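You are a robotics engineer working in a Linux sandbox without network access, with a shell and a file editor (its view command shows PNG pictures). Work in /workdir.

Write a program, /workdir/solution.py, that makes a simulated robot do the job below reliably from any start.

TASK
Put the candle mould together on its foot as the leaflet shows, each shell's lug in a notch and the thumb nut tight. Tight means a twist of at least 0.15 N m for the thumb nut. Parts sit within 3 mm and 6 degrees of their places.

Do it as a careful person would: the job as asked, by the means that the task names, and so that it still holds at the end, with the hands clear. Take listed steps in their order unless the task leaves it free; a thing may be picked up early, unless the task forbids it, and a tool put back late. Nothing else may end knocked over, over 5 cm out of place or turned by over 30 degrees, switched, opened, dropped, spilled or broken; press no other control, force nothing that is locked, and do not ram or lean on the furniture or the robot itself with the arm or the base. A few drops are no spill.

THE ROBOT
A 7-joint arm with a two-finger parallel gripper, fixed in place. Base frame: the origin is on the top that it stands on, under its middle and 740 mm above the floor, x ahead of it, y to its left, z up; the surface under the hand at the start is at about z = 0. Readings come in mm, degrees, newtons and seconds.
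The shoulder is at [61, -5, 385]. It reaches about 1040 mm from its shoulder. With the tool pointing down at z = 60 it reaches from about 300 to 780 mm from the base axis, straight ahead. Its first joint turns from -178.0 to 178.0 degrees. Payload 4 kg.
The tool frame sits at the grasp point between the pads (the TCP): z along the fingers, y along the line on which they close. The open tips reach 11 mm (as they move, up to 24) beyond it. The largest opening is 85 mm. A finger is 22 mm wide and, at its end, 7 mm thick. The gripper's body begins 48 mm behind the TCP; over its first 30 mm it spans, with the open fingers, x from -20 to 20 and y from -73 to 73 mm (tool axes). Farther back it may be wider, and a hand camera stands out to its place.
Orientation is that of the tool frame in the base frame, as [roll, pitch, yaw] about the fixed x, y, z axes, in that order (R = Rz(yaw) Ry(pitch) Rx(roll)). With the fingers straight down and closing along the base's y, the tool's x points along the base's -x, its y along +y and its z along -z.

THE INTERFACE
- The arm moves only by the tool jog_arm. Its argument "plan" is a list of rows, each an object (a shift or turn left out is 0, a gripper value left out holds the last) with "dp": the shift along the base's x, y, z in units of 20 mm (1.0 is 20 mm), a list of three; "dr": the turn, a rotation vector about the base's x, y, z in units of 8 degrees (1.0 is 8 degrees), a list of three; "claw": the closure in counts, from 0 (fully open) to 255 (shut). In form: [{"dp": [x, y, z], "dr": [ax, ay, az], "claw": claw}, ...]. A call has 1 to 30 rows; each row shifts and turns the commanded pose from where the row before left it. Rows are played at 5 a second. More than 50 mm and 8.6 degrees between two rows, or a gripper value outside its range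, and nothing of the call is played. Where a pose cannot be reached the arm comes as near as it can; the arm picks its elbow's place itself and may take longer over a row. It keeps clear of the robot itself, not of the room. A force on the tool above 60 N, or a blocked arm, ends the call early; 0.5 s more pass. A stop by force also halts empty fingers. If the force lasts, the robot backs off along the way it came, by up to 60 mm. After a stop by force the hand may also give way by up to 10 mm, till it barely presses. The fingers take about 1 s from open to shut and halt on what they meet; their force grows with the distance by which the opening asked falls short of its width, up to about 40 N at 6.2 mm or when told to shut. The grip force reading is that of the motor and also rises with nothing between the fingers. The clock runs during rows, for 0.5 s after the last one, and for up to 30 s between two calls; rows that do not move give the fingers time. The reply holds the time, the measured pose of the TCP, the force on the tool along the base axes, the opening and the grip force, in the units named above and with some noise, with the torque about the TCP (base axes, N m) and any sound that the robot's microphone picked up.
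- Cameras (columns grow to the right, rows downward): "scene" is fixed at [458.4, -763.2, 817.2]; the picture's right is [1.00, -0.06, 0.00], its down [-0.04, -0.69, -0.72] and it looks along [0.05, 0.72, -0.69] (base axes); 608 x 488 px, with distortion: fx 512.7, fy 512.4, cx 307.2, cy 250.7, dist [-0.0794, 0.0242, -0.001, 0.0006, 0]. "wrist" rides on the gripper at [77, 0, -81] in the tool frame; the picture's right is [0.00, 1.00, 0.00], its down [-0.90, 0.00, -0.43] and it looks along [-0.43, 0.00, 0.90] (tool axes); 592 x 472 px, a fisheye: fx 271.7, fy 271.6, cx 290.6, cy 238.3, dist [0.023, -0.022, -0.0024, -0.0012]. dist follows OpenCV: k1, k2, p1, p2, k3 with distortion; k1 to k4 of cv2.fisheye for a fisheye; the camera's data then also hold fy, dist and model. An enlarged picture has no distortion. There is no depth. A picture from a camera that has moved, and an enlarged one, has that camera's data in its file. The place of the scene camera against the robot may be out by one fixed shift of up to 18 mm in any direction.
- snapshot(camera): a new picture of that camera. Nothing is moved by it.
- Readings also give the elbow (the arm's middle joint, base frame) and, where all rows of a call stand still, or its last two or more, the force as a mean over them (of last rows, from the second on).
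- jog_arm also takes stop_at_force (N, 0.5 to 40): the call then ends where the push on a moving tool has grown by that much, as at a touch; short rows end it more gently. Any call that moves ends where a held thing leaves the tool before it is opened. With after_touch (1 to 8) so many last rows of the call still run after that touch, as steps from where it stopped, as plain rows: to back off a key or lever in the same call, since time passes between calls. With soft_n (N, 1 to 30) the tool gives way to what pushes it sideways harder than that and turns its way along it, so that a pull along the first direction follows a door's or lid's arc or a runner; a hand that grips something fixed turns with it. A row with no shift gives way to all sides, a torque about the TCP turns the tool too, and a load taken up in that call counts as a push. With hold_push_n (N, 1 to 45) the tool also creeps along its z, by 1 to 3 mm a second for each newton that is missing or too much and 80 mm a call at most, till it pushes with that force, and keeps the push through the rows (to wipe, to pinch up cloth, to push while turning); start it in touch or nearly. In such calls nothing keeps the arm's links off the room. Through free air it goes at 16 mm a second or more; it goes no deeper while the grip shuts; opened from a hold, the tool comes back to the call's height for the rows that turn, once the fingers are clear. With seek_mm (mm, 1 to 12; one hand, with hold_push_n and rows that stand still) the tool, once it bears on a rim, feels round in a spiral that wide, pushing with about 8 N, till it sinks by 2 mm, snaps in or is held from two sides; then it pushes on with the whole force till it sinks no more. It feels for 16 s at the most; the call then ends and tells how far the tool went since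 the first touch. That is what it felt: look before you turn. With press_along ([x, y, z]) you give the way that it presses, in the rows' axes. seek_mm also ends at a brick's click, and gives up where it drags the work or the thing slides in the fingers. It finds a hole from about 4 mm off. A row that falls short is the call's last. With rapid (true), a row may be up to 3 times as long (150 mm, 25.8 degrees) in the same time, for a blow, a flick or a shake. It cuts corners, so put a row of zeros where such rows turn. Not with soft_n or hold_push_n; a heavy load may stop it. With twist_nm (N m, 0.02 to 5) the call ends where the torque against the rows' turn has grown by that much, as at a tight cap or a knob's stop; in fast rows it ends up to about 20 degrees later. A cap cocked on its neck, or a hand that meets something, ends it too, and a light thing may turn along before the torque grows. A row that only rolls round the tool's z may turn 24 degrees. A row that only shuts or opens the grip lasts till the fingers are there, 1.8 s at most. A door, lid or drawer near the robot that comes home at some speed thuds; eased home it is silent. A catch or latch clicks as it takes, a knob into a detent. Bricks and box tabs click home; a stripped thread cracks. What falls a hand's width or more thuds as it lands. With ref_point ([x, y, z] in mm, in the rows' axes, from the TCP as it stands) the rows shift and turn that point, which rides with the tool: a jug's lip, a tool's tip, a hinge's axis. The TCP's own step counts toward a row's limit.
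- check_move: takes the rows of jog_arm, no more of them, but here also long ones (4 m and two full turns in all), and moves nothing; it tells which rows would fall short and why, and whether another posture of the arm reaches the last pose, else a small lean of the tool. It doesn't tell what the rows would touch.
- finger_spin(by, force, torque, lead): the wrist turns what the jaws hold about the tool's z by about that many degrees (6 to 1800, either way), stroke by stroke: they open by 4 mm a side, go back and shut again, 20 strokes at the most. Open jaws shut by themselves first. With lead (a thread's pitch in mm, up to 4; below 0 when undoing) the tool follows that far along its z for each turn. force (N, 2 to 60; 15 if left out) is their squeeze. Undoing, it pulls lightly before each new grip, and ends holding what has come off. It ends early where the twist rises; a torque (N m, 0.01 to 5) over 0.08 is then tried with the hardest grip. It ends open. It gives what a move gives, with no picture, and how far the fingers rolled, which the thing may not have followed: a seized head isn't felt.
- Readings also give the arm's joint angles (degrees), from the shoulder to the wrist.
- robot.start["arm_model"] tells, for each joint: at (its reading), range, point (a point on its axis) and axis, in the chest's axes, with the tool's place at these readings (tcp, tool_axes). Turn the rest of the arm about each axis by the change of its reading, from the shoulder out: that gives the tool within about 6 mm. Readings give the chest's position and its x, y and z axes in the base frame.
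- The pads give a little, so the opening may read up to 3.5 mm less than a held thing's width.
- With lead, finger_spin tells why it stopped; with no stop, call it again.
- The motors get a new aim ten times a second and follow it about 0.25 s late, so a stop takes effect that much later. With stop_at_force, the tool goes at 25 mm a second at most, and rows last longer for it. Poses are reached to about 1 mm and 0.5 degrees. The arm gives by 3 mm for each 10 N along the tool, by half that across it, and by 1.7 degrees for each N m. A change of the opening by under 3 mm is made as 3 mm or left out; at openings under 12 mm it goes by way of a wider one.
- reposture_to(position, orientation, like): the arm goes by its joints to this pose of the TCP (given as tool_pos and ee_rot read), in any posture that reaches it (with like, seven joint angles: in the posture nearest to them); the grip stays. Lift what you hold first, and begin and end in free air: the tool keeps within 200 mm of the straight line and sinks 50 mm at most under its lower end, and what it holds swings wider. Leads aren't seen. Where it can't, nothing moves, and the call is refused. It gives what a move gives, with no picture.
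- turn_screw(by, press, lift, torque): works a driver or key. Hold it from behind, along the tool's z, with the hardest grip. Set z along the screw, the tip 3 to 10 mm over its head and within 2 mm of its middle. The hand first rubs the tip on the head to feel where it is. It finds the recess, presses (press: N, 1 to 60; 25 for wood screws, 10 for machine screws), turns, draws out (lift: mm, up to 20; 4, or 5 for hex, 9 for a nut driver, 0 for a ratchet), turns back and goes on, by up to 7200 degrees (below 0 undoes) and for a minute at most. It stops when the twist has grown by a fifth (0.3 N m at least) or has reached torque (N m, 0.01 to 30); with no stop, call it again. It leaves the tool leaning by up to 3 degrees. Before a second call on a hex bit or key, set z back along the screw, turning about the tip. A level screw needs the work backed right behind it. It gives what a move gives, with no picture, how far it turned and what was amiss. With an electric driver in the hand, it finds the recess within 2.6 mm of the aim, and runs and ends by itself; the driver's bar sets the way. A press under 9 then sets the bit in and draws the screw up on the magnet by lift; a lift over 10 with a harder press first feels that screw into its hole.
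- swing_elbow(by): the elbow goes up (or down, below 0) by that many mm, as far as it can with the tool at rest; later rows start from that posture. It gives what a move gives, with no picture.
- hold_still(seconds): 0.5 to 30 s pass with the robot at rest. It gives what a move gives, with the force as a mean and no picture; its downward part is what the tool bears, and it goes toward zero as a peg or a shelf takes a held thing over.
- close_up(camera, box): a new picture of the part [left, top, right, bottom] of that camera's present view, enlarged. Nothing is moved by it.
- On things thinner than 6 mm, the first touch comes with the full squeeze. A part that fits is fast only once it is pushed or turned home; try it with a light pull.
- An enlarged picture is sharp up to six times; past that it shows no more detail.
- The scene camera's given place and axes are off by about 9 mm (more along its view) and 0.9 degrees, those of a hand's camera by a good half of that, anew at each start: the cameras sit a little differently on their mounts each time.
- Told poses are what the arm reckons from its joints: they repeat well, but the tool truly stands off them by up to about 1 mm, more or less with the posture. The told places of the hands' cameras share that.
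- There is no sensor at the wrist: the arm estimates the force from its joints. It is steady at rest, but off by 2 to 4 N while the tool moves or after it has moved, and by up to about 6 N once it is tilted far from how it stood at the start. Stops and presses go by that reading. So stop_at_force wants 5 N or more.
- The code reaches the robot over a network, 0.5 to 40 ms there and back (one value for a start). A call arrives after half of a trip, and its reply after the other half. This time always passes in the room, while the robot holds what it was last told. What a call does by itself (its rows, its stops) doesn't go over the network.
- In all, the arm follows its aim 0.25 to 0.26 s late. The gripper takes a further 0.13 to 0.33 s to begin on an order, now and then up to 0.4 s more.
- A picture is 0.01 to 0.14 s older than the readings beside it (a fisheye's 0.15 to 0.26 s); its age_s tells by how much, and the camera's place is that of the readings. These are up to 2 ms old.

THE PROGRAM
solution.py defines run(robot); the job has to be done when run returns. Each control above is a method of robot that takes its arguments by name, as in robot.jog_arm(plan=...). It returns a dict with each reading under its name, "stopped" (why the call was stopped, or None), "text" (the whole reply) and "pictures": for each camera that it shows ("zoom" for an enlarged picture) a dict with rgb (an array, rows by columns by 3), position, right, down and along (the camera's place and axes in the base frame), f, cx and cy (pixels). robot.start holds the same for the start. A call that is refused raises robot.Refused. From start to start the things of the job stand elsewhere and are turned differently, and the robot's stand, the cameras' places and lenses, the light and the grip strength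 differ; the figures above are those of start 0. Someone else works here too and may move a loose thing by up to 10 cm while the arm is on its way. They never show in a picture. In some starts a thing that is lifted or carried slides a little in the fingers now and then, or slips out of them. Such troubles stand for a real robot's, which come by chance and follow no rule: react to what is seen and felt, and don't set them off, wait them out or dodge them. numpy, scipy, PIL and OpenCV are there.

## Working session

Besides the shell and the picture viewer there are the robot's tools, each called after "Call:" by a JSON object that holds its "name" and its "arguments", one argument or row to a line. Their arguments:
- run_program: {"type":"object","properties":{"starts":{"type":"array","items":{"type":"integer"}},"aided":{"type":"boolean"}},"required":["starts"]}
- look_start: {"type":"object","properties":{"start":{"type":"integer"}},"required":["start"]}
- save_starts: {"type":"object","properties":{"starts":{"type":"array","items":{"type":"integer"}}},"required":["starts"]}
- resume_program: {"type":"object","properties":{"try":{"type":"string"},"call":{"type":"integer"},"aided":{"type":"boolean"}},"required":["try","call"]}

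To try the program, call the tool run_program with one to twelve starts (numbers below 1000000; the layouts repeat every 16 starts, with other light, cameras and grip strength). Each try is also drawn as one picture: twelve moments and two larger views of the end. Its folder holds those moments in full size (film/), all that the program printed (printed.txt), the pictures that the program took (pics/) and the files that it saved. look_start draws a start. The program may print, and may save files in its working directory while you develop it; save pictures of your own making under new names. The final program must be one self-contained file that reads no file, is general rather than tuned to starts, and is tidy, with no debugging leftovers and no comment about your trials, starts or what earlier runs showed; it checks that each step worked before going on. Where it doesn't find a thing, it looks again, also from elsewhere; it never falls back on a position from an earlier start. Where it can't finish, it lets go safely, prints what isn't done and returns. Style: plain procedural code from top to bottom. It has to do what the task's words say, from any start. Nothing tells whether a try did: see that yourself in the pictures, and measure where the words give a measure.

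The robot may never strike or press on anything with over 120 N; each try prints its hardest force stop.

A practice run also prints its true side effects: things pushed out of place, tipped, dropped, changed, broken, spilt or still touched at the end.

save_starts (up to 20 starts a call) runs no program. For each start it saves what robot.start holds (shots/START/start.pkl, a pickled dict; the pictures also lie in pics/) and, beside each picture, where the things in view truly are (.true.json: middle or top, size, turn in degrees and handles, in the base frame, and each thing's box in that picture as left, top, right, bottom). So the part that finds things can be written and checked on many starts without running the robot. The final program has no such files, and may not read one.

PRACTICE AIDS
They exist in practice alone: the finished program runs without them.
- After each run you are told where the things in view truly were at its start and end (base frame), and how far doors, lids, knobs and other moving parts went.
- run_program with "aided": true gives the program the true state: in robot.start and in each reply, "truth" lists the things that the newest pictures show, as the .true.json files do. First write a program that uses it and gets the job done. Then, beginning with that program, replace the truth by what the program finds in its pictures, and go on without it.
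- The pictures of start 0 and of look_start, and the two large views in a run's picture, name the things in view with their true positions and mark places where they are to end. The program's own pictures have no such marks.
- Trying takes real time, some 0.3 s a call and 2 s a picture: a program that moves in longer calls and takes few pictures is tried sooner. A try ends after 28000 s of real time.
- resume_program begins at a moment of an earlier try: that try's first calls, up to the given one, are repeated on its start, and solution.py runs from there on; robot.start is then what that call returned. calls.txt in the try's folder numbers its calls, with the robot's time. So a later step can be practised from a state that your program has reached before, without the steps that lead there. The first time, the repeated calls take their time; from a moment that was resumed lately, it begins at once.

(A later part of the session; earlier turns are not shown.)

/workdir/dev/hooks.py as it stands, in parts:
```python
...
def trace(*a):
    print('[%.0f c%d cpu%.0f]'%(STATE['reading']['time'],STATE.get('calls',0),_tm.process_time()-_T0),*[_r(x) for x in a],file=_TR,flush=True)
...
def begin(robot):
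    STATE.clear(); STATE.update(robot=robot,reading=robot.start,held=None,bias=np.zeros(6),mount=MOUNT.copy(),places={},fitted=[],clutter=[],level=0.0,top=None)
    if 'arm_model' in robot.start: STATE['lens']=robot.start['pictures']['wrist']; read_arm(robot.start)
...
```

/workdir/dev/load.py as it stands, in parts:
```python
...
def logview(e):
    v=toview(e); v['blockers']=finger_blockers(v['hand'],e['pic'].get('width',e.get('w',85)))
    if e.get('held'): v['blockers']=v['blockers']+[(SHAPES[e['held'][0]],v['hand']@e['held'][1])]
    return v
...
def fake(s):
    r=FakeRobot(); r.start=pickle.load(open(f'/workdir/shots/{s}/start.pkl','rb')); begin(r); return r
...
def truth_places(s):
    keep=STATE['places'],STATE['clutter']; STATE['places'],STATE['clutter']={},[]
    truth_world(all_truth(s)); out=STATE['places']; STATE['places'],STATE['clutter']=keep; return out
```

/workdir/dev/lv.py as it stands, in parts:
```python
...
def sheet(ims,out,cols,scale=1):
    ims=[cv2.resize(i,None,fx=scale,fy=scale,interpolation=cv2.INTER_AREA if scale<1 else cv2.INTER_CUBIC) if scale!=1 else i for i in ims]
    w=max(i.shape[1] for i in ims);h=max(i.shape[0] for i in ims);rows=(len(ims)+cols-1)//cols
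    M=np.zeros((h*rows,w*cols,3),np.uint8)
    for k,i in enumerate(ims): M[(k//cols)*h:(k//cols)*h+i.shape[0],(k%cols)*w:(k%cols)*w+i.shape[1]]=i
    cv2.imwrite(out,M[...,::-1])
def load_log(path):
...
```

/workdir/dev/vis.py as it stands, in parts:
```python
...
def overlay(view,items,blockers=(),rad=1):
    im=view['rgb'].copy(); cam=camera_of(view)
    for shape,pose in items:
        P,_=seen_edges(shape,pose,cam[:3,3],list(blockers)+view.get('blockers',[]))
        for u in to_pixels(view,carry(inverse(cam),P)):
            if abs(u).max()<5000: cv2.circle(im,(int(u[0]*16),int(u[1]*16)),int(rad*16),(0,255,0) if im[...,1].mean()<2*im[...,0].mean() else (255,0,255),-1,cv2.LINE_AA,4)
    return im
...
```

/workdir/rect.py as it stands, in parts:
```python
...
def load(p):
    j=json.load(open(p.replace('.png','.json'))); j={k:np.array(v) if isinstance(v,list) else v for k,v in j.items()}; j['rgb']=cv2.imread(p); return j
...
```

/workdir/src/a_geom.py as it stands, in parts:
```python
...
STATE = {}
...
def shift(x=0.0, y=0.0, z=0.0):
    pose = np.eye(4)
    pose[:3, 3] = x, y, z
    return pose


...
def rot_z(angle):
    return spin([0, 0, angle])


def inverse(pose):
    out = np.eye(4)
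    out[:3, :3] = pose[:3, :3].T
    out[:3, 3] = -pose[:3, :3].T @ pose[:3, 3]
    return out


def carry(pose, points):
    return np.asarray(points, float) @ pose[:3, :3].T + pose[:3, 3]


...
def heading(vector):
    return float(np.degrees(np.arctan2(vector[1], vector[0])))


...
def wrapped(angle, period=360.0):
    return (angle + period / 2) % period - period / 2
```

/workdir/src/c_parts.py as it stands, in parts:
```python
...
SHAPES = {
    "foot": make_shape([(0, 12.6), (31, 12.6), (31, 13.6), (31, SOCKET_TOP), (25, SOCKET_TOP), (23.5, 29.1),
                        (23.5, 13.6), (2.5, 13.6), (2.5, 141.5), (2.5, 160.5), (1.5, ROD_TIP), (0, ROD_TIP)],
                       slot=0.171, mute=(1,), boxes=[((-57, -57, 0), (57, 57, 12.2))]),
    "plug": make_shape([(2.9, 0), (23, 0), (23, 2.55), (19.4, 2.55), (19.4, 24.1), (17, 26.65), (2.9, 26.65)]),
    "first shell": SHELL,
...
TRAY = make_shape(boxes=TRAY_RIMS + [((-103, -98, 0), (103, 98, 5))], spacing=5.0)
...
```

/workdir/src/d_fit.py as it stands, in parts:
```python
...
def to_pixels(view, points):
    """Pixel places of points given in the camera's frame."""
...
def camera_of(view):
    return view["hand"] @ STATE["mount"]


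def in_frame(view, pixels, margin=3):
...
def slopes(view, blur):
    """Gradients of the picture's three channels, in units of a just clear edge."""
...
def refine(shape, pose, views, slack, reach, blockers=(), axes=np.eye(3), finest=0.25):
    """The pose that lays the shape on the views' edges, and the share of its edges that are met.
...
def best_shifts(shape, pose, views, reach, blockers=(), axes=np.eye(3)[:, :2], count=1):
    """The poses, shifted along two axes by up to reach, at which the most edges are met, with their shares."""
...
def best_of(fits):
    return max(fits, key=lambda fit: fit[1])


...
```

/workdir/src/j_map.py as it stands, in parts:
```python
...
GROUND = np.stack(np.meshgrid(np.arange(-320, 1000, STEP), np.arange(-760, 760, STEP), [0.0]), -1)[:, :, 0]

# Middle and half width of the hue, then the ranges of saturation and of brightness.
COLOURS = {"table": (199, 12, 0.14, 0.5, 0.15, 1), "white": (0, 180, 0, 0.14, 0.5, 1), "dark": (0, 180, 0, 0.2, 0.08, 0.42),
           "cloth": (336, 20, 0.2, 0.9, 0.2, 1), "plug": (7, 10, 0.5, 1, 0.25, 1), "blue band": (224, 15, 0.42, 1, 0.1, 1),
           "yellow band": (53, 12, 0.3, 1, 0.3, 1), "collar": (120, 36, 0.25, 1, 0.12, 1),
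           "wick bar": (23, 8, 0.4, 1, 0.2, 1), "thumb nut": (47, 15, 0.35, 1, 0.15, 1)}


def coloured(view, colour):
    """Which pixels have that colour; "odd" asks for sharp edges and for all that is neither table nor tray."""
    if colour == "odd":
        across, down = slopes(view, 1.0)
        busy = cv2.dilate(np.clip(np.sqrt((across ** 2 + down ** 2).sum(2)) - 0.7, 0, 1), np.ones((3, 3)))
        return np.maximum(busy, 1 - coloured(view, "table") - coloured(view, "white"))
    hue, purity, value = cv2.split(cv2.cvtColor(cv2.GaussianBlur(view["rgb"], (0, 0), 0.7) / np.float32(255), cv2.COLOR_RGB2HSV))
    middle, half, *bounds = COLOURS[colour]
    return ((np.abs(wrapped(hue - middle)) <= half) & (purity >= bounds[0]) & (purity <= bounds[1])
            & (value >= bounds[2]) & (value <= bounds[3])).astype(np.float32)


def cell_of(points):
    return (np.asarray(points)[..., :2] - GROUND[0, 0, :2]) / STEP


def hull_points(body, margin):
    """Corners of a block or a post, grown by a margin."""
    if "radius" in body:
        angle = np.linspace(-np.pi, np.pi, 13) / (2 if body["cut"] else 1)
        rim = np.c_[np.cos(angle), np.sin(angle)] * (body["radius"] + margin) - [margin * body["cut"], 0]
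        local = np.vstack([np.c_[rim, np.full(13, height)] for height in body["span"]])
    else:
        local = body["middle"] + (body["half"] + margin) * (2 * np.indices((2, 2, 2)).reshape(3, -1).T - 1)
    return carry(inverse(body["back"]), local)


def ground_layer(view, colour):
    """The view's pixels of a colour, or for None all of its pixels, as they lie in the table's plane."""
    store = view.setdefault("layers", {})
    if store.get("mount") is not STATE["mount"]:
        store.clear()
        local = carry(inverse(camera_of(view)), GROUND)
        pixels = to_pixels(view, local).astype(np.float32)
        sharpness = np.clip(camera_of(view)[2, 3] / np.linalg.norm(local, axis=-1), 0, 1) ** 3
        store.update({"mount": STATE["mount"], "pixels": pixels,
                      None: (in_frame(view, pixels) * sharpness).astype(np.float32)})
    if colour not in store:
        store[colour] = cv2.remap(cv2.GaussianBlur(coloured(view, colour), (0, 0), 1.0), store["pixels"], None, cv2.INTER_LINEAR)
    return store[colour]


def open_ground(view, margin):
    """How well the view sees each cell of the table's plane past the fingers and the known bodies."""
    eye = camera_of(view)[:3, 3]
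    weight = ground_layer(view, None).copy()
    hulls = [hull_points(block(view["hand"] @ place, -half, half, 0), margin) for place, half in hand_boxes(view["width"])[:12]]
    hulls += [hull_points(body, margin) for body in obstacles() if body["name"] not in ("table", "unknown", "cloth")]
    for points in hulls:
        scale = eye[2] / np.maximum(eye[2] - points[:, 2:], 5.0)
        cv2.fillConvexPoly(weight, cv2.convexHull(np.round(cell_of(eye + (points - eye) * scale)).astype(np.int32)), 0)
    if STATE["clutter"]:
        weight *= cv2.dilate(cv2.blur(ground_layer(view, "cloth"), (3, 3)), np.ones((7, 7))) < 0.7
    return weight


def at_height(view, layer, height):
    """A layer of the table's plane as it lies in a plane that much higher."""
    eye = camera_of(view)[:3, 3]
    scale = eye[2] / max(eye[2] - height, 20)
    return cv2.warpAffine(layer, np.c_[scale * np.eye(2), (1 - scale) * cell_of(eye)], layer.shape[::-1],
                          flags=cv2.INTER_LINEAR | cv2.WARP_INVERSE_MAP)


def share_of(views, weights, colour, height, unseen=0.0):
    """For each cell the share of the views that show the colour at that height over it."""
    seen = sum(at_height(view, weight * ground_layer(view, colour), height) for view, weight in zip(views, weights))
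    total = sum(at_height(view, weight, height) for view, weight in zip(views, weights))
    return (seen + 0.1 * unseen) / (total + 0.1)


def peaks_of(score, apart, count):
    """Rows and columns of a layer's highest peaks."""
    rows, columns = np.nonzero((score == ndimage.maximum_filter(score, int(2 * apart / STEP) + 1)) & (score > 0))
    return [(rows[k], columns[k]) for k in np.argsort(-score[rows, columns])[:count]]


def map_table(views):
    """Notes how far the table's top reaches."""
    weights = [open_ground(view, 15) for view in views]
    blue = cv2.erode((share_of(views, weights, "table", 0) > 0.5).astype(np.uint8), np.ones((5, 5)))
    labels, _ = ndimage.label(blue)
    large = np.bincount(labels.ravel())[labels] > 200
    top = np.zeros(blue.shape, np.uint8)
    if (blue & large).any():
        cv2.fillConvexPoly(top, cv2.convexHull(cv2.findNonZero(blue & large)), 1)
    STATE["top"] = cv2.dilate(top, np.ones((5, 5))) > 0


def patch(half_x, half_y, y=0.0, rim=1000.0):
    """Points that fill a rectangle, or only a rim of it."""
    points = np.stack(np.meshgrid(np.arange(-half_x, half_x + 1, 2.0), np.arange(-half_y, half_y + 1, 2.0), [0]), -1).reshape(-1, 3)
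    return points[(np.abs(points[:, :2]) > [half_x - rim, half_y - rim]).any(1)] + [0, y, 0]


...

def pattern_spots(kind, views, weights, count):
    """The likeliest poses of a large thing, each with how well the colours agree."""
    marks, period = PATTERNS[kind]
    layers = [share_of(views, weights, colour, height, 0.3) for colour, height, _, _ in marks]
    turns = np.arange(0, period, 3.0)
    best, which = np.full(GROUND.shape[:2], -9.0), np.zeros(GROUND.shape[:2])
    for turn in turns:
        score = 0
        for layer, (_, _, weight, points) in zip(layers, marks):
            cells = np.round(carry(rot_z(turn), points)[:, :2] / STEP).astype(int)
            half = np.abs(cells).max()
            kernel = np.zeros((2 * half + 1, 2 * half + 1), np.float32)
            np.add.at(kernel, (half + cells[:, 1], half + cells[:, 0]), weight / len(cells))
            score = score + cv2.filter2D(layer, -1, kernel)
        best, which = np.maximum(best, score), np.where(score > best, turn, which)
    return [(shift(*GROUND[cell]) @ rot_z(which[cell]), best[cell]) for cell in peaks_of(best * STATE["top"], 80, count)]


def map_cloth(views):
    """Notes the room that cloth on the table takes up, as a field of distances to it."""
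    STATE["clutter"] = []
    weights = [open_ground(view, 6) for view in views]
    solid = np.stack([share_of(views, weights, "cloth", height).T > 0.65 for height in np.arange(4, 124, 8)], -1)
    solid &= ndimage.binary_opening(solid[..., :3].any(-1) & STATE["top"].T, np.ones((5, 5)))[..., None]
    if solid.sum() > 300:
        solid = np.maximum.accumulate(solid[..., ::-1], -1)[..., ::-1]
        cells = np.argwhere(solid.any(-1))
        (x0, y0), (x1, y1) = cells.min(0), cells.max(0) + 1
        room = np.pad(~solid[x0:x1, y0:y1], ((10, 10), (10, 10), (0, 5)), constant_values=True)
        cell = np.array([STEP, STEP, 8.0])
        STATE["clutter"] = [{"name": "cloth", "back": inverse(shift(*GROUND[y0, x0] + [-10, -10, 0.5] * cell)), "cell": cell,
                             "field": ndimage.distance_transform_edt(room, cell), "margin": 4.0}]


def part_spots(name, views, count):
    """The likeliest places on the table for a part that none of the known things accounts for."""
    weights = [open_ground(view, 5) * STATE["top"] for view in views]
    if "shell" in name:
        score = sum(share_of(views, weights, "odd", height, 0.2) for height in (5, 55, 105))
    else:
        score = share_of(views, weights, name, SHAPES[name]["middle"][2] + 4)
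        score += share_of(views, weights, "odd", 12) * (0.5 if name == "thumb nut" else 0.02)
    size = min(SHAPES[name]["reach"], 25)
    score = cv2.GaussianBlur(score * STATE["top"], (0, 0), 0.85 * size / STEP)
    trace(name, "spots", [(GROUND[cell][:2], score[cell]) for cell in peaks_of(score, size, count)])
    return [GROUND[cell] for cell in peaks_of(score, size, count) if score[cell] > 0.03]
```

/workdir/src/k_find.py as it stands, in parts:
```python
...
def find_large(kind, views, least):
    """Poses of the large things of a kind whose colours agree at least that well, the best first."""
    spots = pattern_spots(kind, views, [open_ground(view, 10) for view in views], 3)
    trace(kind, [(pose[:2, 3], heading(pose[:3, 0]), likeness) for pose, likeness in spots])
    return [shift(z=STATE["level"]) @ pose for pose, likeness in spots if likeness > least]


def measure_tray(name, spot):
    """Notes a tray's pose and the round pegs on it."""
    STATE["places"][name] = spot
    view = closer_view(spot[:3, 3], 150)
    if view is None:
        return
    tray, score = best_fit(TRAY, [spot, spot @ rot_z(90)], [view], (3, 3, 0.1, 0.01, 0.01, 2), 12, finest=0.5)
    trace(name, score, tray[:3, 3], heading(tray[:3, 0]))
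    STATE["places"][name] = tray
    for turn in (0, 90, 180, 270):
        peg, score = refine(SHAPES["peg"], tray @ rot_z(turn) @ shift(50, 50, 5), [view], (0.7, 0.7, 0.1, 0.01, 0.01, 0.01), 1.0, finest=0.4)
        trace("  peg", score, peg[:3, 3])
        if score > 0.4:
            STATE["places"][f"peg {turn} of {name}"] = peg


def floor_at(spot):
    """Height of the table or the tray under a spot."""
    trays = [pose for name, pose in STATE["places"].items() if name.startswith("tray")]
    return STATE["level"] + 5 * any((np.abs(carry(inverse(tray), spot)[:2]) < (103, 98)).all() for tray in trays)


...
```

```bash
cd /workdir; python3 - <<'E'
p='src/j_map.py'; s=open(p).read()
a=s.index('# Middle and half width'); b=s.index('def cell_of')
s=s[:a]+'''# Middle and half width of the hue, then the ranges of saturation and of brightness.
COLOURS = {"bluish": (199, 25, 0.12, 0.6, 0.2, 9), "table": (199, 12, 0.15, 0.5, 0.15, 9),
           "white": (0, 180, 0, 0.15, 0.5, 9), "dark": (0, 180, 0, 0.2, 0.08, 0.42), "wood": (37, 10, 0.2, 0.7, 0.3, 9),
           "cloth": (336, 20, 0.2, 0.9, 0.2, 9), "plug": (7, 10, 0.5, 1, 0.25, 9), "blue band": (224, 15, 0.42, 1, 0.1, 9),
           "yellow band": (53, 12, 0.3, 1, 0.3, 9), "collar": (120, 36, 0.25, 1, 0.12, 9),
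           "wick bar": (23, 8, 0.35, 1, 0.2, 9), "thumb nut": (47, 15, 0.35, 1, 0.15, 9)}
TABLE_TINT = np.array([0.82, 1.04, 1.14])


def coloured(view, colour):
    """Which pixels have that colour; "odd" asks for sharp edges and for all that is neither table nor tray."""
    if colour == "odd":
        across, down = slopes(view, 1.0)
        busy = cv2.dilate(np.clip(np.sqrt((across ** 2 + down ** 2).sum(2)) - 0.7, 0, 1), np.ones((3, 3)))
        return np.maximum(busy, 1 - coloured(view, "table") - coloured(view, "white"))
    balanced = cv2.GaussianBlur(view["rgb"], (0, 0), 0.7) * np.float32(STATE["balance"] / 255)
    hue, purity, value = cv2.split(cv2.cvtColor(balanced, cv2.COLOR_RGB2HSV))
    middle, half, *bounds = COLOURS[colour]
    return ((np.abs(wrapped(hue - middle)) <= half) & (purity >= bounds[0]) & (purity <= bounds[1])
            & (value >= bounds[2]) & (value <= bounds[3])).astype(np.float32)


def balance_colours(views):
    """Takes out the camera's colour cast by the table's known tint."""
    pixels = np.vstack([view["rgb"][coloured(view, "bluish") > 0] for view in views]).astype(np.float32)
    if len(pixels):
        STATE["balance"] = TABLE_TINT / np.median(pixels / pixels.mean(1, keepdims=True), 0)


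def colour_share(view, colour, points):
    """The share of the points in view that have that colour."""
    pixels = to_pixels(view, carry(inverse(camera_of(view)), points))
    columns, rows = np.round(pixels[in_frame(view, pixels)]).astype(int).T
    return float(coloured(view, colour)[rows, columns].sum() / max(len(rows), 1))


'''+s[b:]
# leaner layers
a=s.index('def ground_layer'); b=s.index('def open_ground')
s=s[:a]+'''def ground_pixels(view):
    """Where the view shows each cell of the table's plane, and how sharply."""
    local = carry(inverse(camera_of(view)), GROUND)
    pixels = to_pixels(view, local).astype(np.float32)
    sharpness = np.clip(camera_of(view)[2, 3] / np.linalg.norm(local, axis=-1), 0, 1) ** 3
    return pixels, (in_frame(view, pixels) * sharpness).astype(np.float32)


def ground_layer(view, colour):
    """The view's pixels of a colour as they lie in the table's plane."""
    return cv2.remap(cv2.GaussianBlur(coloured(view, colour), (0, 0), 1.0), ground_pixels(view)[0], None, cv2.INTER_LINEAR)


'''+s[b:]
s=s.replace("weight = ground_layer(view, None).copy()","weight = ground_pixels(view)[1]")
a=s.index('def share_of'); b=s.index('def peaks_of')
s=s[:a]+'''def shares_of(views, margin, colour, heights, unseen=0.0):
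    """For each height and cell, the share of the views that show the colour at that height over the cell."""
    seen, total = 0.1 * unseen, 0.1
    for view in views:
        weight = open_ground(view, margin)
        layer = weight * ground_layer(view, colour)
        seen = seen + np.array([at_height(view, layer, height) for height in heights])
        total = total + np.array([at_height(view, weight, height) for height in heights])
    return seen / total


'''+s[b:]
s=s.replace('''    weights = [open_ground(view, 15) for view in views]
    blue = cv2.erode((share_of(views, weights, "table", 0) > 0.5)''','''    blue = cv2.erode((shares_of(views, 15, "table", [0])[0] > 0.5)''')
s=s.replace("def pattern_spots(kind, views, weights, count):","def pattern_spots(kind, views, count):")
s=s.replace("[share_of(views, weights, colour, height, 0.3) for","[shares_of(views, 10, colour, [height], 0.3)[0] for")
s=s.replace('''    weights = [open_ground(view, 6) for view in views]
    solid = np.stack([share_of(views, weights, "cloth", height).T > 0.65 for height in np.arange(4, 124, 8)], -1)''','''    solid = shares_of(views, 6, "cloth", np.arange(4, 124, 8)).T > 0.65''')
a=s.index('    weights = [open_ground(view, 5) * STATE'); b=s.index('    size = min(SHAPES[name]["reach"], 25)')
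s=s[:a]+'''    if "shell" in name:
        score = shares_of(views, 5, "odd", (5, 55, 105), 0.2).sum(0)
    else:
        score = shares_of(views, 5, name, [SHAPES[name]["middle"][2] + 4])[0]
        score += shares_of(views, 5, "odd", [12])[0] * (0.5 if name == "thumb nut" else 0.02)
'''+s[b:]
s=s.replace('''    if STATE["clutter"]:
        weight *=''','''    if STATE["top"] is not None and "leaflet" in STATE["places"]:
        weight *= STATE["top"]
    if STATE["clutter"]:
        weight *=''')
open(p,'w').write(s)
p='src/k_find.py'; s=open(p).read()
s=s.replace("pattern_spots(kind, views, [open_ground(view, 10) for view in views], 3)","pattern_spots(kind, views, 3)")
a=s.index('def measure_tray'); b=s.index('def floor_at')
s=s[:a]+'''def measure_tray(name, spot):
    """Notes the pose of a tray near a spot, if there is one, and the round pegs on it."""
    view = closer_view(spot[:3, 3], 130)
    if view is None:
        return
    starts = [fit for turn in (0, 90) for fit in best_shifts(TRAY, spot @ rot_z(turn), [view], 12, count=5)]
    fits = [refine(TRAY, start, [view], (3, 3, 0.1, 0.01, 0.01, 2), 2.0, finest=0.5) for start, _ in starts]
    rim = patch(103, 98, rim=1.5) + [0, 0, 9]
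    tray, score = best_of((pose, score + colour_share(view, "wood", carry(pose, rim))) for pose, score in fits)
    trace(name, score, tray[:3, 3], heading(tray[:3, 0]))
    if score > 0.6:
        STATE["places"][name] = tray
        for turn in (0, 90, 180, 270):
            peg = tray @ rot_z(turn) @ shift(50, 50, 5)
            trace("  peg", colour_share(view, "wood", carry(peg, patch(13, 13, rim=4) + [0, 0, 8])))
            if colour_share(view, "wood", carry(peg, patch(13, 13, rim=4) + [0, 0, 8])) > 0.5:
                STATE["places"][f"peg {turn} of {name}"] = peg


'''+s[b:]
open(p,'w').write(s)
E
sed -i 's/top=None)/top=None,balance=np.ones(3))/' dev/hooks.py
cat > dev/a4.py <<'E'
exec(open('/workdir/dev/load.py').read())
import glob
for s in map(int,sys.argv[1:]):
    d='/workdir/runs/012_start%d'%s; fake(s%16); S=pickle.load(open(d+'/state_found.pkl','rb')); STATE['mount']=S['mount']; T=truth_places(s); t0=time.time()
    L=load_log(d); V=[logview(e) for e in L if e['tag']=='survey']; Z=[logview(e) for e in L if e['tag']=='tray']
    got=[]; trace=lambda *a: got.append(a)
    balance_colours(V); map_table(V); STATE['places']['leaflet']=find_large('leaflet',V,.5)[0]; STATE['places']['foot']=find_large('foot',V,.3)[0]; map_cloth(V); tr=find_large('tray',V,.43)
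    print(s,STATE['balance'],[(g[0],[round(float(x[2]),2) for x in g[1]]) for g in got],'%.0fs'%(time.time()-t0)); got.clear()
    for k,z in enumerate(Z):
        closer_view=lambda *a: z
        sp=min(tr,key=lambda p:np.linalg.norm((p-S['places']['tray %d'%k])[:3,3])); measure_tray('tray %d'%k,sp)
        p=got[0]; e=min((np.linalg.norm(p[2]-T[n][:3,3]),wrapped(p[3]-heading(T[n][:3,0]),180)) for n in T if 'tray' in n)
        print('    tray %.2f err %.1f %.1f'%(p[1],*e),[round(g[1],2) for g in got[1:]]); got.clear()
E
python3 dev/a4.py 8 9 10 11 12 13 > /tmp/a.txt & python3 dev/a4.py 14 15 16 17 19 20 > /tmp/b.txt; wait; cat /tmp/a.txt /tmp/b.txt
```

```text
8 [1.08 0.99 0.96] [('leaflet', [0.63, 0.26, 0.25]), ('foot', [0.78, 0.22, 0.15]), ('tray', [0.77, 0.64, 0.37])] 16s
    tray 1.87 err 559.5 -0.0 [0.17, 0.0, 0.0, 0.42]
    tray 1.41 err 1.0 -0.0 [0.0, 0.0, 0.99, 0.97]
9 [0.98 1.   1.02] [('leaflet', [0.73, 0.32, 0.3]), ('foot', [0.85, 0.17, 0.15]), ('tray', [0.78, 0.78, 0.36])] 15s
    tray 1.65 err 1.9 0.2 [0.0, 0.0, 0.26, 0.0]
    tray 1.56 err 1.4 0.2 [0.0, 0.0, 0.99, 0.99]
10 [1.03 1.01 0.97] [('leaflet', [0.78, 0.48, 0.38]), ('foot', [0.84, 0.15, 0.15]), ('tray', [0.84, 0.74, 0.38])] 11s
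    tray 1.77 err 0.9 0.1 [0.0, 0.0, 0.0, 0.36]
    tray 1.45 err 608.1 -0.9 [0.0, 0.0, 1.0, 1.0]
11 [0.98 1.   1.02] [('leaflet', [0.72, 0.34, 0.32]), ('foot', [0.81, 0.17, 0.17]), ('tray', [0.73, 0.73, 0.38])] 10s
    tray 1.71 err 1.7 0.1 [0.0, 0.0, 1.0, 0.98]
    tray 1.76 err 600.0 -2.1 [0.15, 0.0, 0.0, 0.36]
12 [0.98 1.   1.02] [('leaflet', [0.75, 0.55, 0.33]), ('foot', [0.82, 0.15, 0.12]), ('tray', [0.83, 0.81, 0.38])] 10s
    tray 1.76 err 0.9 0.2 [0.0, 0.0, 1.0, 0.99]
    tray 1.68 err 0.5 -0.2 [0.03, 0.0, 0.0, 0.33]
13 [0.98 1.01 1.01] [('leaflet', [0.83, 0.43, 0.31]), ('foot', [0.88, 0.15, 0.15]), ('tray', [0.8, 0.76, 0.37])] 10s
    tray 1.81 err 1.1 -0.4 [0.0, 0.0, 1.0, 0.99]
    tray 1.68 err 0.7 -0.1 [0.28, 0.0, 0.0, 0.0]
14 [1.05 1.01 0.96] [('leaflet', [0.77, 0.54, 0.35]), ('foot', [0.86, 0.13, 0.13]), ('tray', [0.77, 0.77, 0.43])] 16s
    tray 1.72 err 0.5 0.0 [0.0, 0.0, 1.0, 0.99]
    tray 1.75 err 557.5 13.5 [0.0, 0.0, 0.0, 0.0]
15 [0.99 1.   1.01] [('leaflet', [0.7, 0.48, 0.32]), ('foot', [0.86, 0.15, 0.13]), ('tray', [0.75, 0.64, 0.37])] 14s
    tray 1.84 err 1.6 -0.1 [0.07, 0.0, 0.0, 0.0]
    tray 1.05 err 1.0 0.1 [0.07, 0.0, 0.61, 0.0]
16 [0.97 1.   1.02] [('leaflet', [0.68, 0.34, 0.26]), ('foot', [0.87, 0.18, 0.15]), ('tray', [0.66, 0.62, 0.37])] 11s
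17 [0.96 1.01 1.02] [('leaflet', [0.75, 0.53, 0.27]), ('foot', [0.84, 0.15, 0.13]), ('tray', [0.83, 0.74, 0.38])] 11s
    tray 1.69 err 1.1 -0.3 [0.0, 0.0, 1.0, 1.0]
    tray 1.71 err 0.7 -0.2 [0.0, 0.0, 0.0, 0.39]
19 [1.03 1.01 0.97] [('leaflet', [0.82, 0.53, 0.25]), ('foot', [0.85, 0.15, 0.15]), ('tray', [0.75, 0.74, 0.47])] 10s
    tray 1.75 err 540.5 -4.5 [0.1, 0.0, 0.0, 0.41]
    tray 1.28 err 4.4 -0.8 [0.0, 0.03, 0.97, 0.96]
20 [1.   0.99 1.  ] [('leaflet', [0.78, 0.38, 0.34]), ('foot', [0.78, 0.15, 0.14]), ('tray', [0.88, 0.71, 0.38])] 10s
    tray 1.69 err 0.4 0.4 [0.0, 0.0, 0.0, 0.0]
    tray 1.55 err 1.6 0.4 [0.01, 0.01, 0.99, 0.99]
```

```bash
cd /workdir; cat > dev/a5.py <<'E'
exec(open('/workdir/dev/load.py').read())
inverse=np.linalg.inv
ims=[]
for s in (13,):
    fake(s); L=load_log('/workdir/runs/010_start%d'%s)
    E=[e for e in L if e['tag']=='plug' and e['held']]
    print(len(E),[e['pic'].get('width') for e in E])
    for e in (E[0],E[3]):
        STATE['mount']=e['mount']; v=logview(e); v['blockers'].pop(); H=v['hand']; P=H@e['held'][1]
        best=[]
        for sy in (1,.96,.92,.9,.88,.86):
            row=[]
            for sx in (1,1.03,1.06,1.09,1.12):
                p,sc=refine(SHAPES['plug'],P@np.diag([sx,sy,1,1]),[v],(3,.7,3,.7,4,.01),2,axes=H[:3,:3],finest=.2); row.append(sc); best.append((sc,sx,sy,p))
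            print(sy,np.round(row,2))
        b=max(best,key=lambda b:b[0]); print(b[:3],(inverse(H)@b[3])[:3,3],e['held'][1][:3,3])
        ims+=[overlay(v,[(SHAPES['plug'],P)]),overlay(v,[(SHAPES['plug'],b[3])])]
sheet(ims,'pics/v.png',4,.8)
E
python3 dev/a5.py
```

```text
5 [34.3, 34.3, 34.3, 34.3, 38.4]
1 [0.46 0.5  0.35 0.38 0.41]
0.96 [0.51 0.64 0.39 0.45 0.36]
0.92 [0.72 0.88 0.51 0.45 0.36]
0.9 [0.87 0.76 0.5  0.38 0.33]
0.88 [0.81 0.57 0.42 0.33 0.34]
0.86 [0.61 0.48 0.35 0.33 0.3 ]
(0.8835875935711142, 1.03, 0.92) [-20.23  -0.29  35.09] [-17.47  -0.58  31.23]
1 [0.41 0.45 0.42 0.41 0.41]
0.96 [0.46 0.58 0.81 0.46 0.35]
0.92 [0.68 0.85 0.66 0.48 0.36]
0.9 [0.84 0.73 0.49 0.39 0.3 ]
0.88 [0.79 0.53 0.39 0.33 0.34]
0.86 [0.58 0.43 0.41 0.37 0.34]
(0.8518858847077612, 1.03, 0.92) [-20.3   -0.37  35.11] [-18.53  -0.25  32.93]
```

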